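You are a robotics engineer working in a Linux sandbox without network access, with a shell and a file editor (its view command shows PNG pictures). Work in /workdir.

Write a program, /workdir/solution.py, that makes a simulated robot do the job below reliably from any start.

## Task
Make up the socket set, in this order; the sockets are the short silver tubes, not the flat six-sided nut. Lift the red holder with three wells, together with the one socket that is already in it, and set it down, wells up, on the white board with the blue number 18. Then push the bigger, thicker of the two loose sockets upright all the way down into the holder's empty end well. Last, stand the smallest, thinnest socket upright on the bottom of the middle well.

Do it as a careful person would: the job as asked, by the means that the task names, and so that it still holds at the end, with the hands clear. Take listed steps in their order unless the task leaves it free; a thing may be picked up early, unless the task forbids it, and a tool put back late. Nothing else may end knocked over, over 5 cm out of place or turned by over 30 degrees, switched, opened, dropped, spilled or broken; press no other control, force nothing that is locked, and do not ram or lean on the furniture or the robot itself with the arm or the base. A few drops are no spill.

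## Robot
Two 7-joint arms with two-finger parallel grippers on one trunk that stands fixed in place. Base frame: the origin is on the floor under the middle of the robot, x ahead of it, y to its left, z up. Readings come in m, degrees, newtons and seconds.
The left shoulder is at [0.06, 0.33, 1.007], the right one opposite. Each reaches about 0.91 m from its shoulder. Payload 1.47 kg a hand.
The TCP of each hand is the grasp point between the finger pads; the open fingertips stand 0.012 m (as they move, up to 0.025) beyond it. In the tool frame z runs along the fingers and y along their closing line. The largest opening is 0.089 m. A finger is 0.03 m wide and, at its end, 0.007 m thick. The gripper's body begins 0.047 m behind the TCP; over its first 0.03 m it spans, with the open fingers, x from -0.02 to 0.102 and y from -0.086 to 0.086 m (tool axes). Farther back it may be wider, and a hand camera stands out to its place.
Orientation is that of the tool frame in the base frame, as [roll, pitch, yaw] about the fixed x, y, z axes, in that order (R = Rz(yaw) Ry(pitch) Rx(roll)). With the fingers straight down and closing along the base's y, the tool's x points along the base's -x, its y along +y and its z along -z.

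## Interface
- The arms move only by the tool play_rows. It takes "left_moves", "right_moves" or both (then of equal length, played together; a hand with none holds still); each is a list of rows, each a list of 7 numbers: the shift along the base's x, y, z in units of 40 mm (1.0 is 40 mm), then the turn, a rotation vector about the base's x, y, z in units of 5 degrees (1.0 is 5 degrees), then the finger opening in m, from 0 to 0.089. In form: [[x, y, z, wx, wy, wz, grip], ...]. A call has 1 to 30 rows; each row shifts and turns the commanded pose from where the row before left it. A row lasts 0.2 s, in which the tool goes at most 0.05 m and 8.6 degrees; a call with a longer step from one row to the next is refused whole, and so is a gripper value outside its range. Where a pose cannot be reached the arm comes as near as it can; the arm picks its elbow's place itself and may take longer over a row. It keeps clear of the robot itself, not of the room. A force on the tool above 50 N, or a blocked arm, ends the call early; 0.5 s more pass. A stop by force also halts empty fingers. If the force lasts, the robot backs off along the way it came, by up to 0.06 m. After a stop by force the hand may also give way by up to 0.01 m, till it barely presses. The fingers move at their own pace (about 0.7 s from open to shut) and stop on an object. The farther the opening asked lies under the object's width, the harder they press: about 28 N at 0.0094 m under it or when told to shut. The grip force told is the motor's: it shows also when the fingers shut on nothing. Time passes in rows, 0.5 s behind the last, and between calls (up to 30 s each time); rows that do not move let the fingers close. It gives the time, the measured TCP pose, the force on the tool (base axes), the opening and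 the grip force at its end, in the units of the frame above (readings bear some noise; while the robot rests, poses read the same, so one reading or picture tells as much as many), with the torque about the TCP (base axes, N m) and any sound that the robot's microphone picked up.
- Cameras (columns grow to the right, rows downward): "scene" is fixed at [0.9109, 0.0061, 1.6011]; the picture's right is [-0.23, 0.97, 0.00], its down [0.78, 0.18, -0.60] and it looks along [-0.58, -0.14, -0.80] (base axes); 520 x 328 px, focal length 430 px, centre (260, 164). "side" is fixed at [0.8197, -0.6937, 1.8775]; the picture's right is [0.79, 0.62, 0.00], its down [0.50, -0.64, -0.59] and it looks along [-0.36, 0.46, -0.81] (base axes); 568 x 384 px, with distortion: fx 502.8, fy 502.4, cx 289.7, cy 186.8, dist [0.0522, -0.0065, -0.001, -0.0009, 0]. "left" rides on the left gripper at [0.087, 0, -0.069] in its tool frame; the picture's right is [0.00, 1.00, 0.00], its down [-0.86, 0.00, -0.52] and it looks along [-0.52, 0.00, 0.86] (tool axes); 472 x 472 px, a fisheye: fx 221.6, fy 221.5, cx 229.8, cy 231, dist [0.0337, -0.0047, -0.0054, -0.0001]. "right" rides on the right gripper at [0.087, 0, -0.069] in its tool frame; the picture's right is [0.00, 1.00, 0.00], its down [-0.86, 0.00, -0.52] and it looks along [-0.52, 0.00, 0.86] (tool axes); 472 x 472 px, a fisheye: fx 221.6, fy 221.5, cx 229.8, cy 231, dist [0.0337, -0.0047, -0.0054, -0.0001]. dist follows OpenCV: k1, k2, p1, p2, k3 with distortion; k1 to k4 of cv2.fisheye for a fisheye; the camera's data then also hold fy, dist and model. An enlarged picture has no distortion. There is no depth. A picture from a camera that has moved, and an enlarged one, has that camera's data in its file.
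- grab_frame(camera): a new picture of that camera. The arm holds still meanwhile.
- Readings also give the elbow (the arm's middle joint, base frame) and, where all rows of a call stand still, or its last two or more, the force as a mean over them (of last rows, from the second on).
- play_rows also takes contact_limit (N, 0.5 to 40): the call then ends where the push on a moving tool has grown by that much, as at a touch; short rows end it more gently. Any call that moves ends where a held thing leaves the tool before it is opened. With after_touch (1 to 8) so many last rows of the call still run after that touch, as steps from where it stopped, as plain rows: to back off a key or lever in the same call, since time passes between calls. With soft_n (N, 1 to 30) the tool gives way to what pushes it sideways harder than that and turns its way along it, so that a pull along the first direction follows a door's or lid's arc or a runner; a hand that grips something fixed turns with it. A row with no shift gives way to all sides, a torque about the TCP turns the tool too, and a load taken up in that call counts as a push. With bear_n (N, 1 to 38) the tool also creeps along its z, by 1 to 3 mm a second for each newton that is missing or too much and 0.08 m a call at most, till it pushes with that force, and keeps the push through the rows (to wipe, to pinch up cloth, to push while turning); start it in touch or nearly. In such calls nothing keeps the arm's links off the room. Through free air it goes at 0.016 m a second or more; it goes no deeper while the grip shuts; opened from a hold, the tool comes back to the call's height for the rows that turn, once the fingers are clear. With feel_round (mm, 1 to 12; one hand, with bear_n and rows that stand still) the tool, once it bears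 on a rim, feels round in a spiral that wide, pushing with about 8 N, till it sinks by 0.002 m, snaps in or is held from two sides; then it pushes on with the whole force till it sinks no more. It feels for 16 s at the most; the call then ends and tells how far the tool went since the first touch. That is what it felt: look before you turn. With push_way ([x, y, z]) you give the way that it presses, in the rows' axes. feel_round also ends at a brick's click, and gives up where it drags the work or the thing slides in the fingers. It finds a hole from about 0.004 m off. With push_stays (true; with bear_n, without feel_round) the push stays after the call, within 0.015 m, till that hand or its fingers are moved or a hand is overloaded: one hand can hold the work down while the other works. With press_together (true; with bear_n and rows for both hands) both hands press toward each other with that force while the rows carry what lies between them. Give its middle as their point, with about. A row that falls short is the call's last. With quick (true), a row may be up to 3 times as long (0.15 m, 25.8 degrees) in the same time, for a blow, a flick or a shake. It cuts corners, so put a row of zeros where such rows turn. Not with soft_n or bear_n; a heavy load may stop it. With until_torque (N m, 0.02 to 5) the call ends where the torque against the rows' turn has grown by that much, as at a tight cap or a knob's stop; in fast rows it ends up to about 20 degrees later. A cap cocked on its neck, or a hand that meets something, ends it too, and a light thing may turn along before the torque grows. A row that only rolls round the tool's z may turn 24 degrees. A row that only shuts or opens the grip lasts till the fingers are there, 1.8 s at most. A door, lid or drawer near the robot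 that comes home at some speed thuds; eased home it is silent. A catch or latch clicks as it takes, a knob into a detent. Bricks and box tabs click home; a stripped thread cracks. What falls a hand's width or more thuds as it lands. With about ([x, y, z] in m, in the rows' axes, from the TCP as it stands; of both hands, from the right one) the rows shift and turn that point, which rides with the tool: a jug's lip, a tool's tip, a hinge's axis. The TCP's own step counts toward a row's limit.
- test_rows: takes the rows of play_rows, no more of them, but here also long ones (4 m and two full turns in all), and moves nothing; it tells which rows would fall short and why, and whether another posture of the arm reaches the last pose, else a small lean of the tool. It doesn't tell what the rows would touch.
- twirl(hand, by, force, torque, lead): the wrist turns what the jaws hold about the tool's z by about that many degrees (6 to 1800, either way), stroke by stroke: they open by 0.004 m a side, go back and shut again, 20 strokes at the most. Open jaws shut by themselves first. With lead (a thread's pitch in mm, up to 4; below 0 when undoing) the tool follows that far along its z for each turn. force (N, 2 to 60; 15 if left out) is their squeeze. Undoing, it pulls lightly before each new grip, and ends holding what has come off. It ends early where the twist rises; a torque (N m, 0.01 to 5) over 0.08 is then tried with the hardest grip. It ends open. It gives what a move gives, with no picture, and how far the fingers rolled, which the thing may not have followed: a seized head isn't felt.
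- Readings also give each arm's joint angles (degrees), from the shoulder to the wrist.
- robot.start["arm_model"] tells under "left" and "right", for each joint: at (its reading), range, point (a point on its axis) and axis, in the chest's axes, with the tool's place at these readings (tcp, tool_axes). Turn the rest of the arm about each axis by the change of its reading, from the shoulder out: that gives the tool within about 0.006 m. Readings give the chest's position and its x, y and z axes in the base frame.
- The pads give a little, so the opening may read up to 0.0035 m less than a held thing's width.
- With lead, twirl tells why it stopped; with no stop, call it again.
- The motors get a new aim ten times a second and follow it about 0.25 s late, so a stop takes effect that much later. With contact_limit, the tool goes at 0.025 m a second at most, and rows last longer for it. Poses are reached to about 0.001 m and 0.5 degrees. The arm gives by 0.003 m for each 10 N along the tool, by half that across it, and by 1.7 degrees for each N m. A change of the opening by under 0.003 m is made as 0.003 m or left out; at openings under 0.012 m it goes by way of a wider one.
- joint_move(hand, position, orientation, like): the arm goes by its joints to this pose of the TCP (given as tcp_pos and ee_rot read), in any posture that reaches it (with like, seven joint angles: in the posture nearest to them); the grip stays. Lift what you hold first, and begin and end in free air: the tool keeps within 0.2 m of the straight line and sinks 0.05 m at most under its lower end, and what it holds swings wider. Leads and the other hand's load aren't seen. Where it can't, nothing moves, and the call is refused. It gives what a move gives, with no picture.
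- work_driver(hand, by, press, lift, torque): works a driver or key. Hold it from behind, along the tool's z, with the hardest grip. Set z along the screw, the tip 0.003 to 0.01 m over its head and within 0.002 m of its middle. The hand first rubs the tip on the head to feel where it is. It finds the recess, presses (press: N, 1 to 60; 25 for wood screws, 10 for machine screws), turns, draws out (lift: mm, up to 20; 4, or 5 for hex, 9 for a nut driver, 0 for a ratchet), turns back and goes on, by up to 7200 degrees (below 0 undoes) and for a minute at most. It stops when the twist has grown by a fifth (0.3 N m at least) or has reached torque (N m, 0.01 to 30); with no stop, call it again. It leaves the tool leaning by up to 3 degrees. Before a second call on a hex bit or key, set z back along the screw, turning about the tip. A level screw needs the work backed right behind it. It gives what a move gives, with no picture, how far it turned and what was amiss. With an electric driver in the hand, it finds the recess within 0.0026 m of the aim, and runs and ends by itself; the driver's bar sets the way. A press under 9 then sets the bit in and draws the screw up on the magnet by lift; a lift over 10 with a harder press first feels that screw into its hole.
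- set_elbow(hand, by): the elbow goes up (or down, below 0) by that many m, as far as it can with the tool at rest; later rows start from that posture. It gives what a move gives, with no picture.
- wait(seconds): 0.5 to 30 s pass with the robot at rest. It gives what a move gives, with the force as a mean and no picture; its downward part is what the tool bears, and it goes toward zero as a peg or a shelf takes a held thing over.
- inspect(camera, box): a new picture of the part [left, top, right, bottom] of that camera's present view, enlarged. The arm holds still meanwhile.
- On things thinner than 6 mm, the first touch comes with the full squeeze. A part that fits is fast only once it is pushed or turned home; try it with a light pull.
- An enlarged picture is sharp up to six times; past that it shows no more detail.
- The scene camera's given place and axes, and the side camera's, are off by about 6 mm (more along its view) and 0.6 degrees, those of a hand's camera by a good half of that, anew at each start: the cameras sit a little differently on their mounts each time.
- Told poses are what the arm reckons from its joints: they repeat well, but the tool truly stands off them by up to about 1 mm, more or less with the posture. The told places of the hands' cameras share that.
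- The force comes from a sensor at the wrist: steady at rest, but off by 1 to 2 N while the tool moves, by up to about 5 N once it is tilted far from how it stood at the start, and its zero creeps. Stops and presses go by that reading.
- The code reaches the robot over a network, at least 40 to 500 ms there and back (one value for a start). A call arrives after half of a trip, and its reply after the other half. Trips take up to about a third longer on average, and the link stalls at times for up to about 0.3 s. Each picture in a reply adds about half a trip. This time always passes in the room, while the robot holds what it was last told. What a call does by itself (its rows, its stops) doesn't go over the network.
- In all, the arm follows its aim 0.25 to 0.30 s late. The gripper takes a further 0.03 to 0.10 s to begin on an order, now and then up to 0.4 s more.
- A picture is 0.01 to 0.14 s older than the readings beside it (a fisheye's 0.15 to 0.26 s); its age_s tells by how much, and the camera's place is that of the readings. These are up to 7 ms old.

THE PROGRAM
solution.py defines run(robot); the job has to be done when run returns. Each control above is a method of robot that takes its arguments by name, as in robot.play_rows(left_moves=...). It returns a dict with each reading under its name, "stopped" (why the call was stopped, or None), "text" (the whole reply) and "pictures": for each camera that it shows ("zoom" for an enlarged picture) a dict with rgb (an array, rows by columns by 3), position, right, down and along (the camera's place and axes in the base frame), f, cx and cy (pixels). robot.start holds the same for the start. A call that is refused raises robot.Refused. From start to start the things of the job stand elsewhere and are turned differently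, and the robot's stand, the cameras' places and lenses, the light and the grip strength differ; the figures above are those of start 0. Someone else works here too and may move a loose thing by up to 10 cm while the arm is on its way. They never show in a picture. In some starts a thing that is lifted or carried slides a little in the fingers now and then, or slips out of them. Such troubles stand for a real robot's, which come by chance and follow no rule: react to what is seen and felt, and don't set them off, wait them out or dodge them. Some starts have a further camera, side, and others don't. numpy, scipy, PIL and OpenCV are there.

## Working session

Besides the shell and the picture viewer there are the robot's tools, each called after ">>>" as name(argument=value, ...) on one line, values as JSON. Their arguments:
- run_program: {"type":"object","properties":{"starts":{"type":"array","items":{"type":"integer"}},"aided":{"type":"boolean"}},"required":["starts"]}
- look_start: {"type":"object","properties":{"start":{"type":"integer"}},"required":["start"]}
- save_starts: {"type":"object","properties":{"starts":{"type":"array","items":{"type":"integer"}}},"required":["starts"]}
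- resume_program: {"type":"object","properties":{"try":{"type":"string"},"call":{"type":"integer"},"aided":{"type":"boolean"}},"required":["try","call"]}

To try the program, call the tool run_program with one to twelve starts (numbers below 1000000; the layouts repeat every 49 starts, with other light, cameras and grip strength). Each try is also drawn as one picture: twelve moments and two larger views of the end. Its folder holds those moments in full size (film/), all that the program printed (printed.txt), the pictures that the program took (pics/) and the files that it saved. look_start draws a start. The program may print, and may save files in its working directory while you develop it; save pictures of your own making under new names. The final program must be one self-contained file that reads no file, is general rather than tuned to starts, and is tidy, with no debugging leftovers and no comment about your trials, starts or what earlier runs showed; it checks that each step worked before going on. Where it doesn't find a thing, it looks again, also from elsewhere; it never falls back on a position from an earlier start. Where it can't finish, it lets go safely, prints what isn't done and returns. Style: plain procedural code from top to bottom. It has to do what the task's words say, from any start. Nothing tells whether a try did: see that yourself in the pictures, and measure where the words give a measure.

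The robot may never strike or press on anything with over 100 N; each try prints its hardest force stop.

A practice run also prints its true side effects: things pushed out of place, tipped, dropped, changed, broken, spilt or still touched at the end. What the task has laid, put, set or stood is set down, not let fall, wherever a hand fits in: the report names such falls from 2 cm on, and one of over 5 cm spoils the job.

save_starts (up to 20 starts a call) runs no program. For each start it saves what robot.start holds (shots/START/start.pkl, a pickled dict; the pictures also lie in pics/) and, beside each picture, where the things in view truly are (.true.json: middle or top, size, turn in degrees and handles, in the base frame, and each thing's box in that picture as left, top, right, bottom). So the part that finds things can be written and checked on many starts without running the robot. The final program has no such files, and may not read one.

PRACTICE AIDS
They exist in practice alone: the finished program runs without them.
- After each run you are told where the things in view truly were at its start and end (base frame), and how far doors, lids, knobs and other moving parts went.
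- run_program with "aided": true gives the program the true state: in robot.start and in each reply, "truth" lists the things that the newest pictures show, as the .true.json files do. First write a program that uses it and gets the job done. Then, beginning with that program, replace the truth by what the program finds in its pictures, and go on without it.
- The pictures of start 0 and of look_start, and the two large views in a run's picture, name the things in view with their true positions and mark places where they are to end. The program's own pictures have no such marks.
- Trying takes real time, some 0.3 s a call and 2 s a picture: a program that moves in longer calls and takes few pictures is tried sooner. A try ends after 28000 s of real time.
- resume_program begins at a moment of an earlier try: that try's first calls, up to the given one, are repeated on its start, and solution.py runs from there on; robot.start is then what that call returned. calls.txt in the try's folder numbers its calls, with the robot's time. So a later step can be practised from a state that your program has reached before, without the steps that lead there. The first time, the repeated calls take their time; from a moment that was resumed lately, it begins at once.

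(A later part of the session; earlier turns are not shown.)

View /workdir/dev/m1.png

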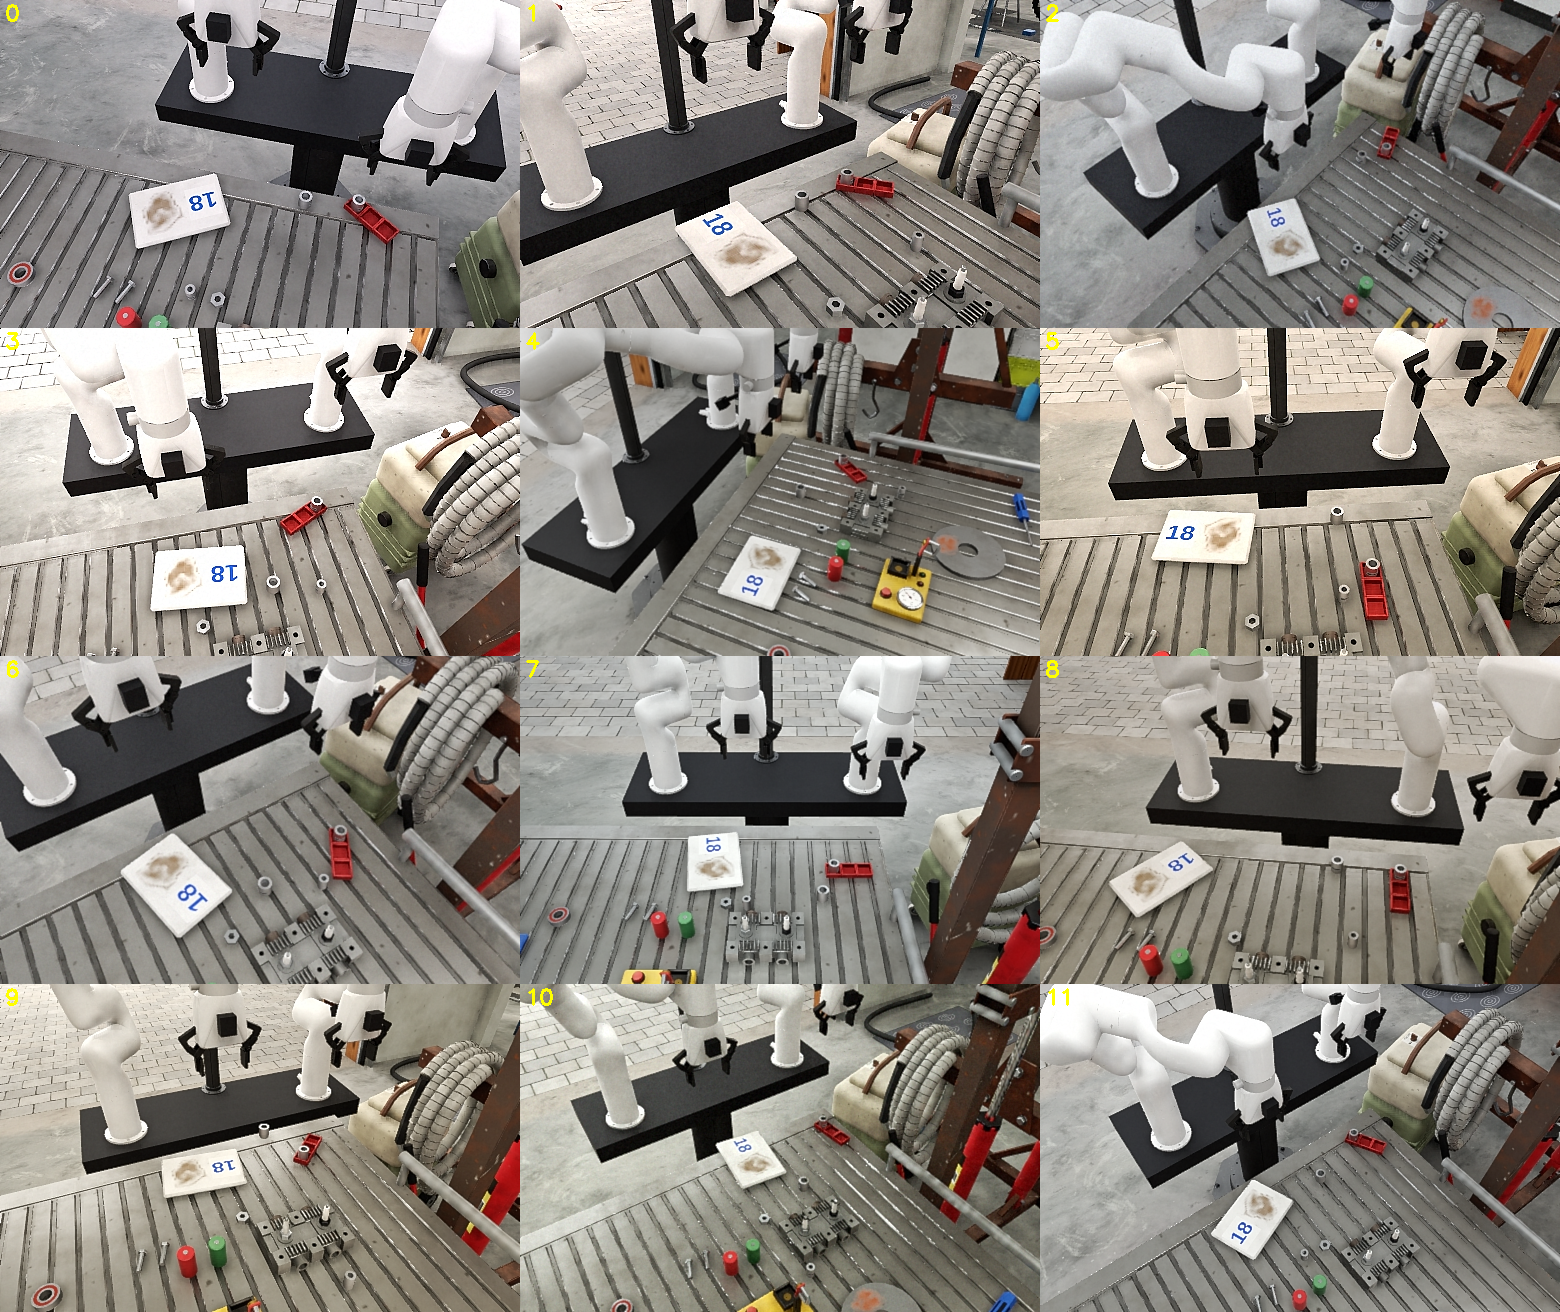

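View /workdir/dev/m2.png

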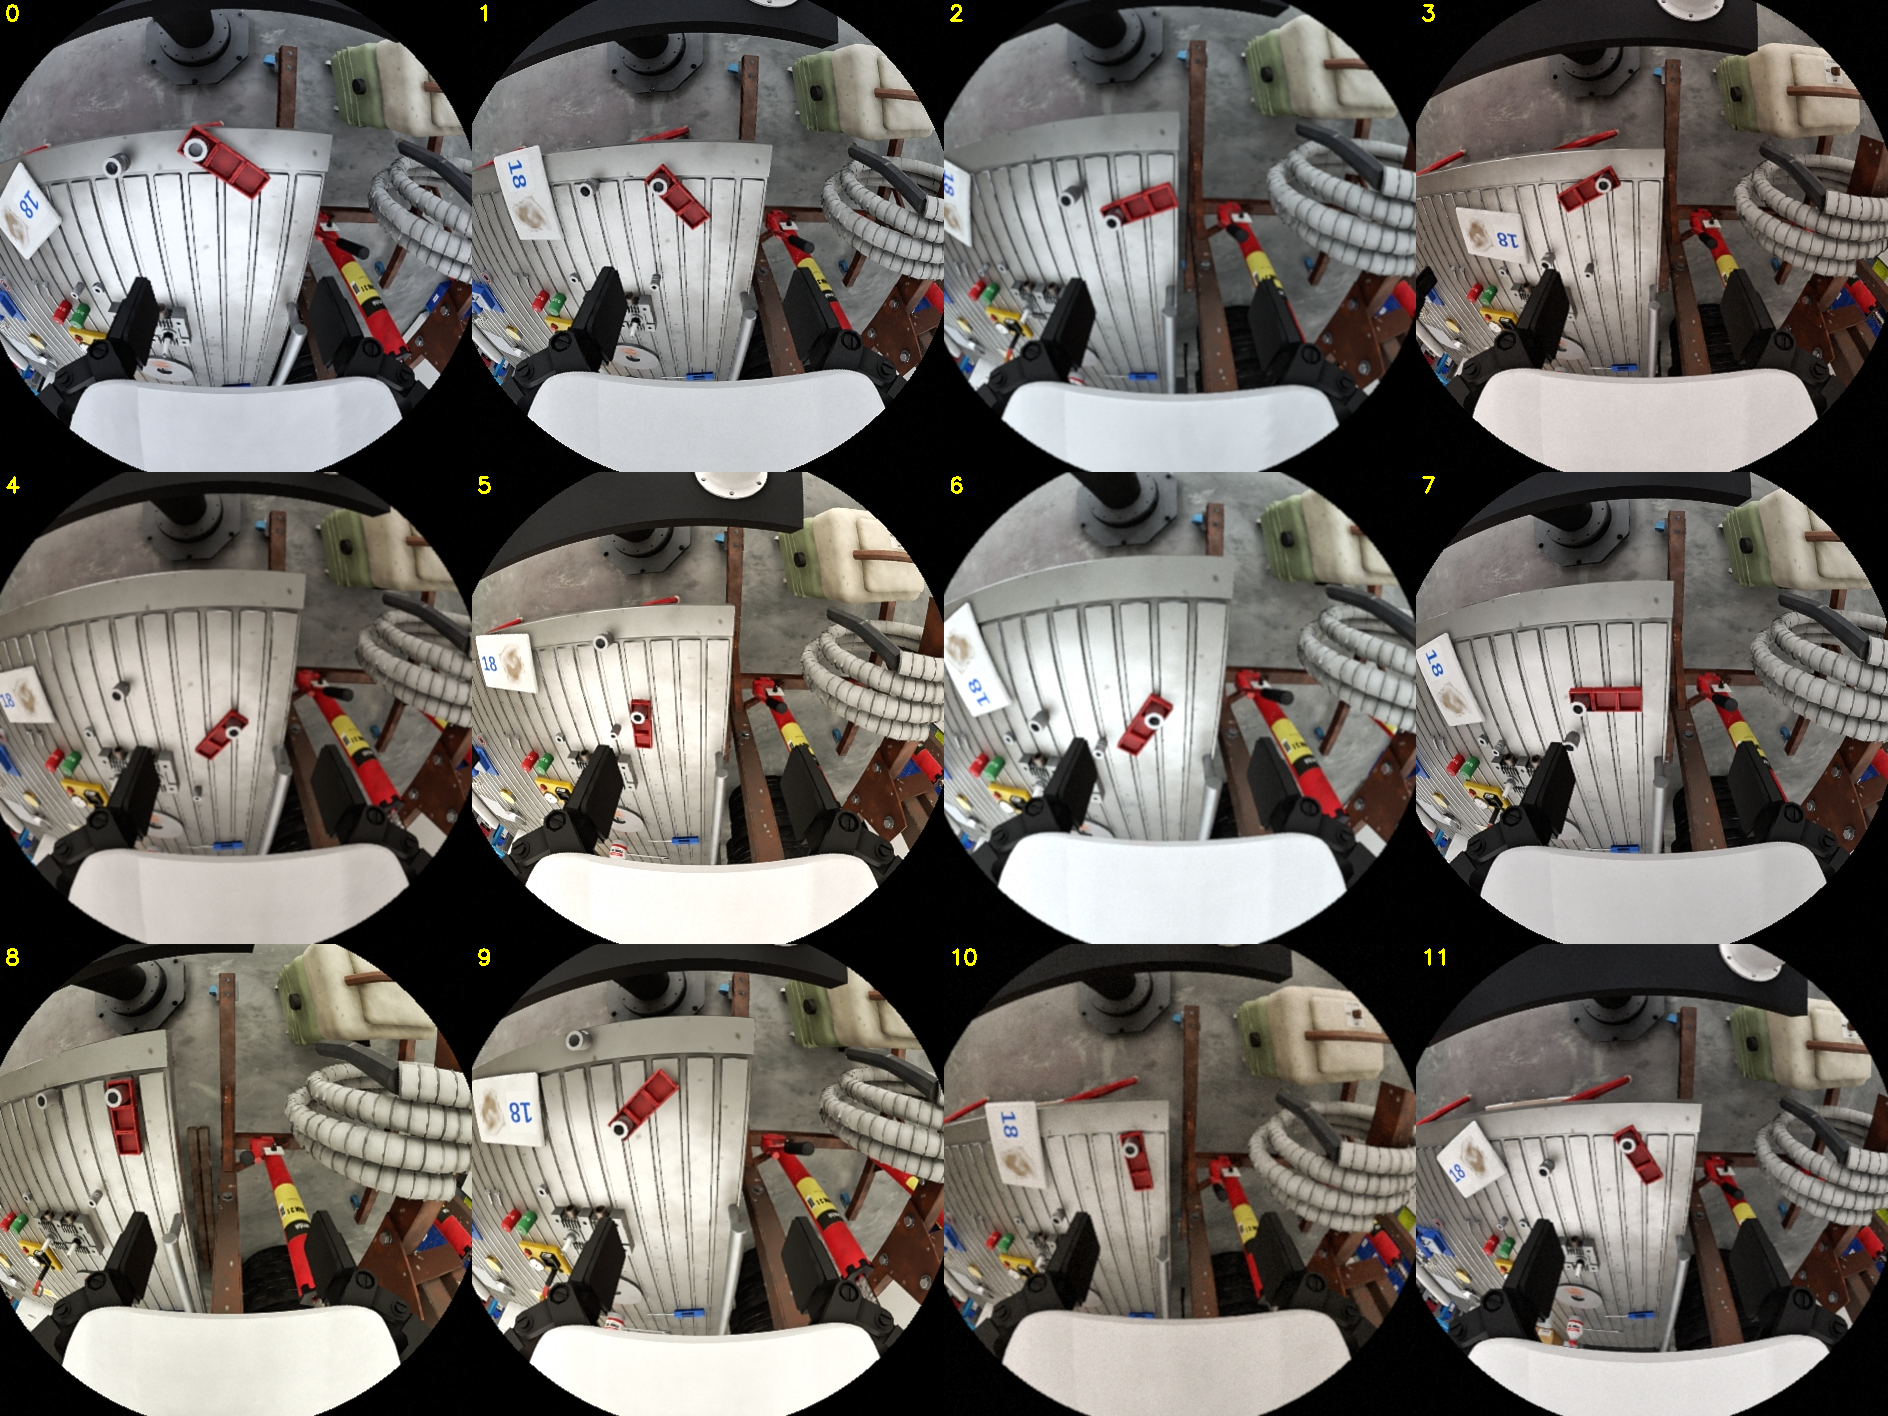

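```bash
cd /workdir; cat > solution.py <<'E'
import numpy as np, pickle, time
from scipy.spatial.transform import Rotation as Rot

def pose(r,h):
    return np.array(r[h+'_tcp_pos']), Rot.from_euler('xyz',r[h+'_ee_rot'],degrees=True).as_matrix()
def rows_to(p0,R0,p1,R1,grip,step=0.04,astep=7):
    rv=Rot.from_matrix(R1@R0.T).as_rotvec(degrees=True)
    n=int(max(1,np.ceil(np.linalg.norm(p1-p0)/step),np.ceil(np.linalg.norm(rv)/astep)))
    return [[*((p1-p0)/n/0.04),*(rv/n/5),grip] for _ in range(n)]
def down(yaw):
    return Rot.from_euler('xyz',[180,0,180+yaw],degrees=True).as_matrix()
def run(robot):
    r=robot.start
    T={}
    for t in r['truth']: print(t)
    def go(h,p,R,g=0.089,**k):
        nonlocal r
        p0,R0=pose(r,h)
        rows=rows_to(p0,R0,np.array(p),R,g)
        r=robot.play_rows(**{h+'_moves':rows},**k)
        print(h,p,r[h+'_tcp_pos'],r[h+'_ee_rot'],list(r['pictures']),r['clock'])
    go('left',[0.44,0.14,0.90],down(0))
    print(r['text']); print({k:v for k,v in r.items() if k not in('text','pictures')})
    q=robot.grab_frame(camera='left'); print(q['text']); print(q.keys())
    q=robot.inspect(camera='left',box=[130,110,330,310]); print(q['text']); print({k:(v if k!='rgb' else v.shape) for k,v in q['pictures']['zoom'].items()})
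    q=robot.inspect(camera='scene',box=[330,180,420,260]); print({k:(v if k!='rgb' else v.shape) for k,v in q['pictures']['zoom'].items()})
    q=robot.inspect(camera='scene',box=[170,260,260,328]); print({k:(v if k!='rgb' else v.shape) for k,v in q['pictures']['zoom'].items()})
    go('right',[0.67,-0.17,0.90],down(0))
    q=robot.grab_frame(camera='right')
    q=robot.inspect(camera='right',box=[130,110,330,310]); print({k:(v if k!='rgb' else v.shape) for k,v in q['pictures']['zoom'].items()})
    q=robot.test_rows(right_moves=[[2,0,0,0,0,0,0.089]]*4); print(q)
    q=robot.test_rows(right_moves=[[0,0,0,0,0,9,0.089]]*8); print(q)
    q=robot.test_rows(right_moves=[[0,0,0,0,0,-9,0.089]]*8); print(q)
    go('left',[0.408,-0.006,0.88],down(0))
    q=robot.grab_frame(camera='left')
    go('left',[0.408,-0.006,0.84],down(0),0.05)
    q=robot.grab_frame(camera='left')
    q=robot.inspect(camera='left',box=[130,170,330,370])
    go('left',[0.408,-0.006,0.825],down(0),0.05)
    go('left',[0.408,-0.006,0.825],down(0),0.0)
    print(r['text'])
    q=robot.grab_frame(camera='left')
    q=robot.inspect(camera='left',box=[130,220,330,420])
    go('left',[0.408,-0.006,0.86],down(0),0.0)
    print(r['text'])
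    go('left',[0.438,0.172,0.86],down(-35),0.0)
    q=robot.grab_frame(camera='left')
    q=robot.inspect(camera='left',box=[110,160,350,400])
    go('left',[0.438,0.172,0.845],down(-35),0.0)
    for i in range(10):
        go('left',[0.438,0.172,0.843-0.002*i],down(-35),0.0,contact_limit=15)
        print(r['left_contact_force'],r['stopped'],r['left_gripper_width'])
        if r['stopped']: print(r['text']); break
    q=robot.grab_frame(camera='left')
    q=robot.inspect(camera='left',box=[110,160,350,400])
    p,R=pose(r,'left')
    go('left',p,R,0.05)
    go('left',p+[0,0,0.08],R,0.05)
    q=robot.grab_frame(camera='left')
E
```

```text
(no output)
```

>>> run_program(starts=[0], aided=true)

```text
start 0: the program ran to its end; ended at 27 s after 40 calls; force stops 0; side effects: none; picture: runs/003_start0/film.png
truly, at the start (base frame, m): socket holder middle [0.415, 0.139, 0.788], turned 145.0 degrees; number board middle [0.487, -0.271, 0.786], turned -60.0 degrees; socket middle [0.408, -0.006, 0.797], turned -176.0 degrees; near socket well top [0.438, 0.172, 0.783], turned 145.0 degrees; socket middle [0.661, -0.182, 0.797], turned 93.0 degrees; middle socket well top [0.415, 0.139, 0.783], turned 145.0 degrees; socket middle [0.392, 0.106, 0.8], turned 145.0 degrees; old spark plug middle [0.76, 0.015, 0.829], turned -90.0 degrees; nut middle [0.66, -0.13, 0.786], turned -90.0 degrees; cylinder head middle [0.76, -0.03, 0.799], turned -90.0 degrees; new spark plug middle [0.76, -0.075, 0.829], turned -90.0 degrees
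truly, at the end (base frame, m): socket holder middle [0.415, 0.138, 0.788], turned 144.0 degrees; number board middle [0.487, -0.271, 0.786], turned -60.0 degrees; socket middle [0.439, 0.171, 0.801], turned 146.0 degrees; near socket well top [0.439, 0.171, 0.783], turned 144.0 degrees; socket middle [0.661, -0.182, 0.797], turned 93.0 degrees; middle socket well top [0.415, 0.138, 0.783], turned 144.0 degrees; nut middle [0.66, -0.13, 0.786], turned -90.0 degrees; torch battery middle [0.74, -0.21, 0.81], turned -90.0 degrees; socket middle [0.392, 0.106, 0.8], turned 144.0 degrees; new spark plug middle [0.76, -0.075, 0.829], turned -90.0 degrees; torch battery middle [0.74, -0.27, 0.81], turned -90.0 degrees; bolt middle [0.687, -0.308, 0.787], turned 160.0 degrees; cylinder head middle [0.76, -0.03, 0.799], turned -90.0 degrees; bolt middle [0.687, -0.353, 0.787], turned 160.0 degrees; old spark plug middle [0.76, 0.015, 0.829], turned -90.0 degrees; battery tester test button middle [0.867, -0.29, 0.811], slid to -0.0 (shut 0.0, open 0.005)
truly, parts that move: crane pump lever turns from 0 (shut) to 40 (open) degrees: -0 at the start, -0 to -0 on the way, -0 at the end; battery tester test button slides from 0 (shut) to 5 (open) mm: -0 at the start, -0 to -0 on the way, -0 at the end
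18.0, 67.2, -175.5]
right_elbow: [0.2519, -0.228, 1.21]
left joints allow a turn about the tool's z of: [40.0, -350.0]
chest position: [0.0, 0.0001, 1.007]
chest axes: [[1.0, 0.0, 0.0], [0.0, 1.0, 0.0], [0.0, 0.0, 1.0]]
left [0.408, -0.006, 0.86] [0.4081, -0.0055, 0.8598] [-180.0, -0.1, -179.9] [] 11.3
clock: 11.3
left_tcp_pos: [0.4081, -0.0055, 0.8598]
left_ee_rot: [-180.0, -0.1, -179.9]
left_contact_force: [0.4, -0.2, -0.7]
left_moment: [0.03, 0.06, -0.01]
left_gripper_width: 0.0262
left_grip_force: 28.0
left_joint angles: [46.1, 10.6, -2.2, 122.7, 0.6, 46.7, -136.3]
left_elbow: [0.135, 0.2551, 1.2851]
right_tcp_pos: [0.67, -0.1708, 0.8998]
right_ee_rot: [180.0, 0.1, -179.9]
right_contact_force: [0.3, 0.1, -0.1]
right_moment: [-0.01, 0.05, -0.01]
right_gripper_width: 0.0889
right_grip_force: 0.0
right_joint angles: [34.3, 37.7, -27.8, 79.3, 18.0, 67.2, -175.5]
right_elbow: [0.2519, -0.228, 1.21]
left joints allow a turn about the tool's z of: [40.0, -320.0]
chest position: [0.0, 0.0001, 1.007]
chest axes: [[1.0, 0.0, 0.0], [0.0, 1.0, 0.0], [0.0, 0.0, 1.0]]
left [0.438, 0.172, 0.86] [0.437, 0.1716, 0.8595] [179.9, 0.5, 144.6] [] 14.7
left [0.438, 0.172, 0.845] [0.4396, 0.1725, 0.8448] [-179.7, 0.0, 145.2] [] 15.7
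left [0.438, 0.172, 0.843] [0.4375, 0.1718, 0.8435] [179.9, -0.4, 145.2] [] 16.5
[0.2, 0.1, -0.2] None 0.0262
left [0.438, 0.172, 0.841] [0.4379, 0.1717, 0.8406] [179.9, 0.3, 144.6] [] 17.3
[0.2, -0.1, -0.5] None 0.0262
left [0.438, 0.172, 0.839] [0.4381, 0.172, 0.8391] [-179.7, -0.1, 145.2] [] 18.1
[0.3, -0.1, -0.4] None 0.0262
left [0.438, 0.172, 0.837] [0.438, 0.1717, 0.8373] [179.6, -0.1, 145.1] [] 18.9
[-0.2, -0.6, 0.3] None 0.0262
left [0.438, 0.172, 0.835] [0.4377, 0.1725, 0.8362] [-180.0, 0.4, 145.1] [] 19.9
[-0.3, 0.6, 2.5] None 0.0262
left [0.438, 0.172, 0.833] [0.4382, 0.1713, 0.8335] [179.9, -0.4, 144.6] [] 20.7
[-0.9, 1.0, 4.1] None 0.0262
left [0.438, 0.172, 0.831] [0.4381, 0.1719, 0.8317] [-179.7, 0.1, 145.1] [] 21.5
[-0.7, 0.1, 5.3] None 0.0262
left [0.438, 0.172, 0.829] [0.4381, 0.1721, 0.8288] [-179.7, 0.1, 145.1] [] 22.3
[-0.8, -0.6, 5.1] None 0.0262
left [0.438, 0.172, 0.827] [0.438, 0.1718, 0.8284] [179.8, 0.2, 145.0] [] 23.1
[-2.2, -0.1, 8.2] None 0.0262
left [0.438, 0.172, 0.825] [0.4383, 0.1717, 0.8283] [179.8, -0.2, 145.0] [] 23.9
[-4.1, 3.4, 16.5] None 0.0262
left [0.4383 0.1717 0.8283] [0.4381, 0.1718, 0.8283] [179.8, -0.2, 145.0] [] 26.0
left [0.4383 0.1717 0.9083] [0.4382, 0.1736, 0.9019] [179.8, -0.1, 145.0] [] 27.2
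```

```bash
cd /workdir; ls runs/003_start0 runs/003_start0/pics; head -c 9000 runs/003_start0/printed.txt | tail -c 7000; cat runs/003_start0/calls.txt | head -20
```

```text
runs/003_start0:
calls.txt
film
film.png
pics
printed.txt
solution.py

runs/003_start0/pics:
000_left.json
000_left.png
000_right.json
000_right.png
000_scene.json
000_scene.png
000_side.json
000_side.png
002_left.json
002_left.png
003_zoom.json
003_zoom.png
004_zoom.json
004_zoom.png
005_zoom.json
005_zoom.png
007_right.json
007_right.png
008_zoom.json
008_zoom.png
014_left.json
014_left.png
016_left.json
016_left.png
017_zoom.json
017_zoom.png
020_left.json
020_left.png
021_zoom.json
021_zoom.png
025_left.json
025_left.png
026_zoom.json
026_zoom.png
040_left.json
040_left.png
041_zoom.json
041_zoom.png
044_left.json
044_left.png
idth: 0.0889
right_grip_force: 0.1
right_joint angles: [62.7, -32.9, -24.6, 121.6, -13.0, 88.7, -138.1]
right_elbow: [0.025, -0.446, 1.2789]
left joints allow a turn about the tool's z of: [20.0, -320.0]
chest position: [-0.0001, 0.0001, 1.007]
chest axes: [[1.0, 0.0, 0.0], [0.0, 1.0, 0.0], [0.0, 0.0, 1.0]]
{'stopped': None, 'clock': 1.2, 'left_tcp_pos': [0.4398, 0.1396, 0.9001], 'left_ee_rot': [180.0, -0.1, -179.9], 'left_contact_force': [0.1, -0.1, 0.3], 'left_moment': [0.03, 0.02, -0.01], 'left_gripper_width': 0.0889, 'left_grip_force': 0.0, 'left_joint angles': [39.6, -3.6, -12.9, 132.6, -1.0, 51.0, -152.5], 'left_elbow': [0.093, 0.3181, 1.3029], 'right_tcp_pos': [0.349, -0.1775, 1.1009], 'right_ee_rot': [179.9, 0.1, -179.9], 'right_contact_force': [0.1, 0.0, -0.1], 'right_moment': [-0.01, 0.01, -0.01], 'right_gripper_width': 0.0889, 'right_grip_force': 0.1, 'right_joint angles': [62.7, -32.9, -24.6, 121.6, -13.0, 88.7, -138.1], 'right_elbow': [0.025, -0.446, 1.2789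], "left joints allow a turn about the tool's z of": [20.0, -320.0], 'chest position': [-0.0001, 0.0001, 1.007], 'chest axes': [[1.0, 0.0, 0.0], [0.0, 1.0, 0.0], [0.0, 0.0, 1.0]], 'truth': [{'name': 'socket holder', 'centre': [0.415, 0.139, 0.788], 'size': [0.04, 0.12, 0.016], 'yaw': 145.0, 'tilt': 0, 'foot_top_z': [0.78, 0.796]}, {'name': 'number board', 'centre': [0.487, -0.271, 0.786], 'size': [0.2, 0.14, 0.012], 'yaw': -60.0, 'tilt': 0, 'foot_top_z': [0.78, 0.792]}, {'name': 'socket', 'centre': [0.408, -0.006, 0.797], 'size': [0.026, 0.026, 0.034], 'yaw': -176.0, 'tilt': 0, 'foot_top_z': [0.78, 0.814]}, {'name': 'near socket well', 'top': [0.438, 0.172, 0.783], 'size': [0.033, 0.033], 'yaw': 145.0}, {'name': 'socket', 'centre': [0.661, -0.182, 0.797], 'size': [0.018, 0.018, 0.034], 'yaw': 93.0, 'tilt': 0, 'foot_top_z': [0.78, 0.814]}, {'name': 'middle socket well', 'top': [0.415, 0.139, 0.783], 'size': [0.033, 0.033], 'yaw': 145.0}, {'name': 'socket', 'centre': [0.392, 0.106, 0.8], 'size': [0.025, 0.025, 0.034], 'yaw': 145.0, 'tilt': 0, 'foot_top_z': [0.783, 0.817]}, {'name': 'old spark plug', 'centre': [0.76, 0.015, 0.829], 'size': [0.02, 0.024, 0.066], 'yaw': -90.0, 'tilt': 0, 'foot_top_z': [0.796, 0.862]}, {'name': 'nut', 'centre': [0.66, -0.13, 0.786], 'size': [0.025, 0.029, 0.013], 'yaw': -90.0, 'tilt': 0, 'foot_top_z': [0.78, 0.793]}, {'name': 'cylinder head', 'centre': [0.76, -0.03, 0.799], 'size': [0.17, 0.126, 0.038], 'yaw': -90.0, 'tilt': 0, 'foot_top_z': [0.78, 0.818]}, {'name': 'new spark plug', 'centre': [0.76, -0.075, 0.829], 'size': [0.02, 0.024, 0.066], 'yaw': -90.0, 'tilt': 0, 'foot_top_z': [0.796, 0.862]}, {'name': 'crane pump lever', 'centre': [0.64, 0.413, 0.635], 'handles': [[0.6, 0.405, 0.72]], 'moves': 'turns', 'axis': [0.0, -1.0, 0.0], 'pivot':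 [0.74, 0.435, 0.44], 'now': -0.0, 'shut_open': [0.0, 40.0]}]}
taken
dict_keys(['stopped', 'text', 'taken', 'truth', 'pictures'])
1.99 times; it has an f, cx and cy of its own
{'position': array([0.3542, 0.1389, 0.9687]), 'right': array([-2.2e-03,  1.0e+00, -6.0e-04]), 'down': array([0.8566, 0.0022, 0.516 ]), 'along': array([ 5.160e-01,  6.000e-04, -8.566e-01]), 'f': 441.6, 'cx': 235.3, 'cy': 291.1, 'age_s': 0.237, 'rgb': (472, 472, 3)}
{'position': array([0.9109, 0.0061, 1.6011]), 'right': array([-0.2302,  0.9732,  0.    ]), 'down': array([ 0.7814,  0.1848, -0.596 ]), 'along': array([-0.58  , -0.1372, -0.803 ]), 'f': 1764.6, 'cx': -211.5, 'cy': -65.6, 'age_s': 0.103, 'rgb': (328, 520, 3)}
{'position': array([0.9109, 0.0061, 1.6011]), 'right': array([-0.2302,  0.9732,  0.    ]), 'down': array([ 0.7814,  0.1848, -0.596 ]), 'along': array([-0.58  , -0.1372, -0.803 ]), 'f': 2076.0, 'cx': 477.1, 'cy': -463.1, 'age_s': 0.113, 'rgb': (328, 520, 3)}
right [0.67, -0.17, 0.9] [0.6705, -0.1708, 0.9004] [-179.9, 0.0, -179.9] [] 4.2
{'position': array([ 0.5837, -0.171 ,  0.968 ]), 'right': array([-0.0023,  1.    , -0.0025]), 'down': array([0.856 , 0.0033, 0.5169]), 'along': array([ 0.5169, -0.0009, -0.856 ]), 'f': 441.6, 'cx': 235.3, 'cy': 291.1, 'age_s': 0.242, 'rgb': (472, 472, 3)}
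{'stopped': None, 'text': 'right hand would fall short: row 2, 3, 4 (row 2: the arm is stretched; short by 0.079 m and 0.0 degrees; no clear posture reaches the last pose from here)', 'right hand would fall short': 'row 2, 3, 4 (row 2: the arm is stretched; short by 0.079 m and 0.0 degrees; no clear posture reaches the last pose from here)', 'truth': [{'name': 'socket holder', 'centre': [0.415, 0.139, 0.788], 'size': [0.04, 0.12, 0.016], 'yaw': 145.0, 'tilt': 0, 'foot_top_z': [0.78, 0.796]}, {'name': 'number board', 'centre': [0.487, -0.271, 0.786], 'size': [0.2, 0.14, 0.012], 'yaw': -60.0, 'tilt': 0, 'foot_top_z': [0.78, 0.792]}, {'name': 'socket', 'centre': [0.408, -0.006, 0.797], 'size': [0.026, 0.026, 0.034], 'yaw': -176.0, 'tilt': 0, 'foot_top_z': [0.78, 0.814]}, {'name': 'near socket well', 'top': [0.438, 0.172, 0.783], 'size': [0.033, 0.033], 'yaw': 145.0}, {'name': 'socket', 'centre': [0.661, -0.182, 0.797], 'size': [0.018, 0.018, 0.034], 'yaw': 93.0, 'tilt': 0, 'foot_top_z': [0.78, 0.814]}, {'name': 'middle socket well', 'top': [0.415, 0.139, 0.783], 'size': [0.033, 0.033], 'yaw': 145.0}, {'name': 'socket', 'centre': [0.392, 0.106, 0.8], 'size': [0.025, 0.025, 0.034], 'yaw': 145.0, 'tilt': 0, 'foot_top_z': [0.783, 0.817]}, {'name': 'nut', 'centre': [0.66, -0.13, 0.786], 'size': [0.025, 0.029, 0.013], 'yaw': -90.0, 'tilt': 0, 'foot_top_z': [0.78, 0.793]}, {'name': 'torch battery', 'centre': [0.74, -0.21, 0.81], 'size': [0.031, 0.031, 0.06], 'yaw': -90.0, 'tilt': 0, 'foot_top_z': [0.78, 0.84]}, {'name': 'new spark plug', 'centre': [0.76, -0.075, 0.829], 'size': [0.02, 0.024, 0.066], 'yaw': -90.0, 'tilt': 0, 'foot_top_z': [0.796, 0.862]}, {'name': 'torch battery', 'centre': [0.74, -0.27, 0.81], 'size': [0.031, 0.031, 0.06], 'yaw': -90.0, 'tilt': 0, 'foot_top_z': [0.78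, 0.84]}, {'name': 'bolt', 'centre': [0.687, -0.308, 0.787], 'size': [0.016, 0.018, 0.046], 'yaw': 160.0, 'tilt': 94, 'foot_top_z': [0.777, 0.796]}, {'name': 'cylinder head', 'centre': [0.76, -0.03, 0.799], 'size': [0.17, 0.126, 0.038], 'yaw': -90.0, 'tilt': 0, 'foot_top_z': [0.78, 0.818]}, {'name': 'bolt', 'centre': [0.687, -0.353, 0.787], 'size': [0.016, 0.018, 0.046], 'yaw': 160.0, 'tilt': 94, 'foot_top_z': [0.777, 0.796]}, {'name': 'old spark plug', 'centre': [0.76, 0.015, 0.829], 'size': [0.02, 0.024, 0.066], 'yaw': -90.0, 'tilt': 0, 'foot_top_z': [0.796, 0.862]}, {'name': 'battery tester test button', 'centre': [0.867, -0.29, 0.811], 'handles': [[0.867, -0.29, 0.817]], 'moves': 'slides', 'axis': [0.0, 0.0, -1.0], 'now': -0.0, 'shut_open': [0.0, 0.005]}], 'pictures': {}}
{'stopped': None, 'text': 'right hand would fall short: row 2, 3, 4, 5 (row 2: joint 7 at its end (1 is at the shoulder); short by 0.0 m and 47.0 degrees; another posture of the arm reaches the last pose)', 'right hand would fall short': 'row 2, 3, 4, 5 (row 2: joint 7 at its end (1 is at the shoulder); short by 0.0 m and 47.0 d1 1.2 s play_rows
2 1.2 s grab_frame
3 1.4 s inspect
4 1.5 s inspect
5 1.6 s inspect
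6 4.2 s play_rows
7 4.3 s grab_frame
8 4.4 s inspect
9 4.6 s test_rows
10 4.6 s test_rows
11 4.7 s test_rows
12 6.3 s play_rows
13 6.4 s grab_frame
14 7.8 s play_rows
15 7.8 s grab_frame
16 8.0 s inspect
17 8.8 s play_rows
18 10.1 s play_rows
19 10.2 s grab_frame
20 10.3 s inspect
```

View /workdir/runs/003_start0/film.png

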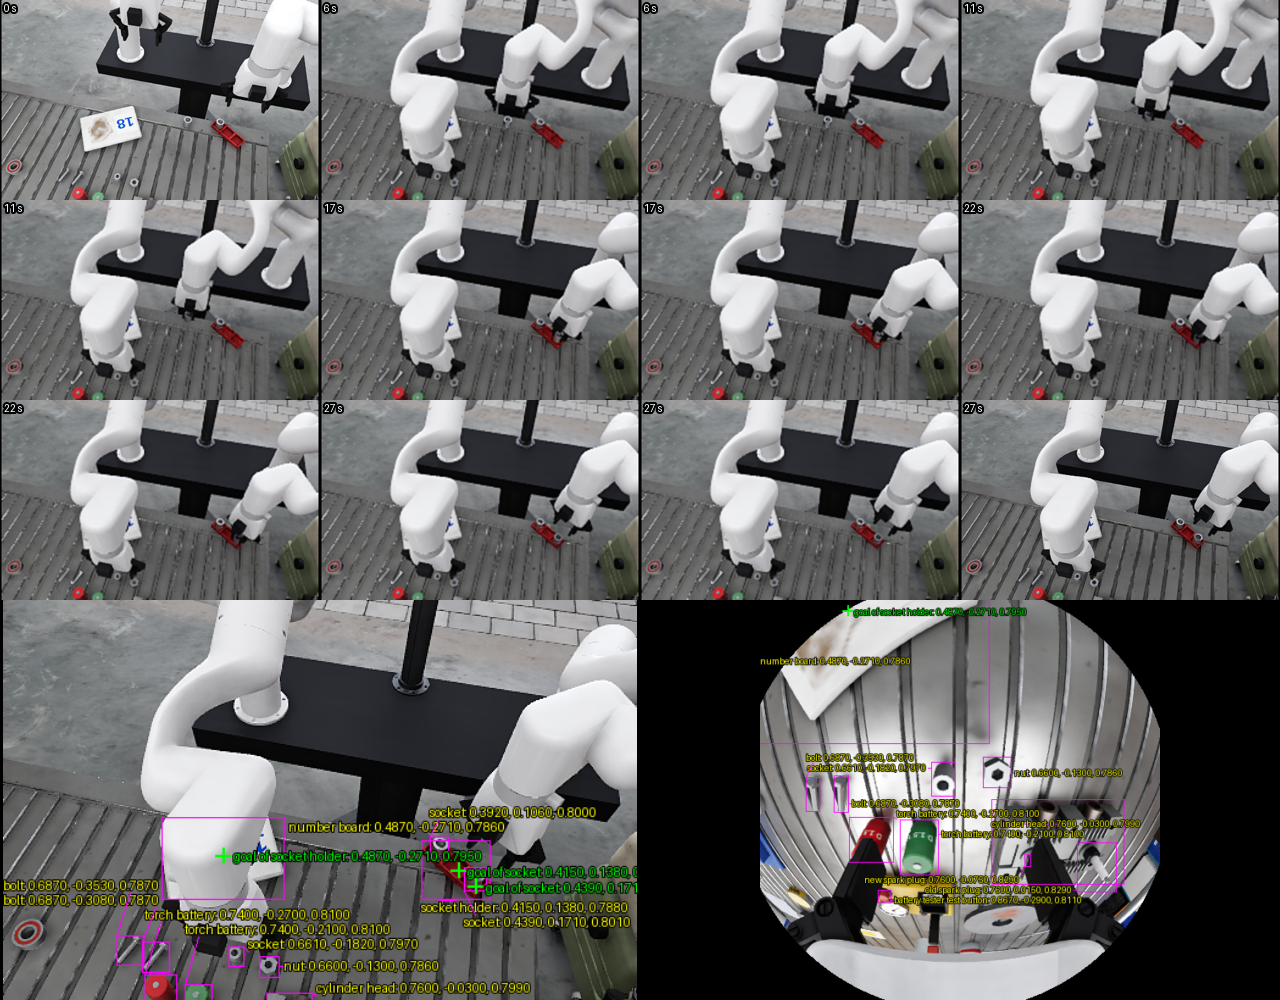

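```bash
cd /workdir; cat > dev/tile.py <<'E'
import sys,cv2,numpy as np
out=sys.argv[1]; cols=int(sys.argv[2]); fs=sys.argv[3:]
ims=[cv2.imread(f) for f in fs]
H=max(i.shape[0] for i in ims);W=max(i.shape[1] for i in ims)
rows=(len(ims)+cols-1)//cols
M=np.zeros((rows*H,cols*W,3),np.uint8)
for k,i in enumerate(ims):
    i=i.copy(); cv2.putText(i,fs[k].split('/')[-1][:-4],(5,15),0,0.5,(0,255,255),1)
    M[k//cols*H:k//cols*H+i.shape[0],k%cols*W:k%cols*W+i.shape[1]]=i
cv2.imwrite(out,M)
E
P=runs/003_start0/pics; python3 dev/tile.py dev/m1.png 3 $P/002_left.png $P/003_zoom.png $P/004_zoom.png $P/005_zoom.png $P/007_right.png $P/008_zoom.png;  python3 dev/tile.py dev/m2.png 3 $P/016_left.png $P/017_zoom.png $P/020_left.png $P/021_zoom.png $P/025_left.png $P/026_zoom.png $P/040_left.png $P/041_zoom.png $P/044_left.png
```

```text
(no output)
```

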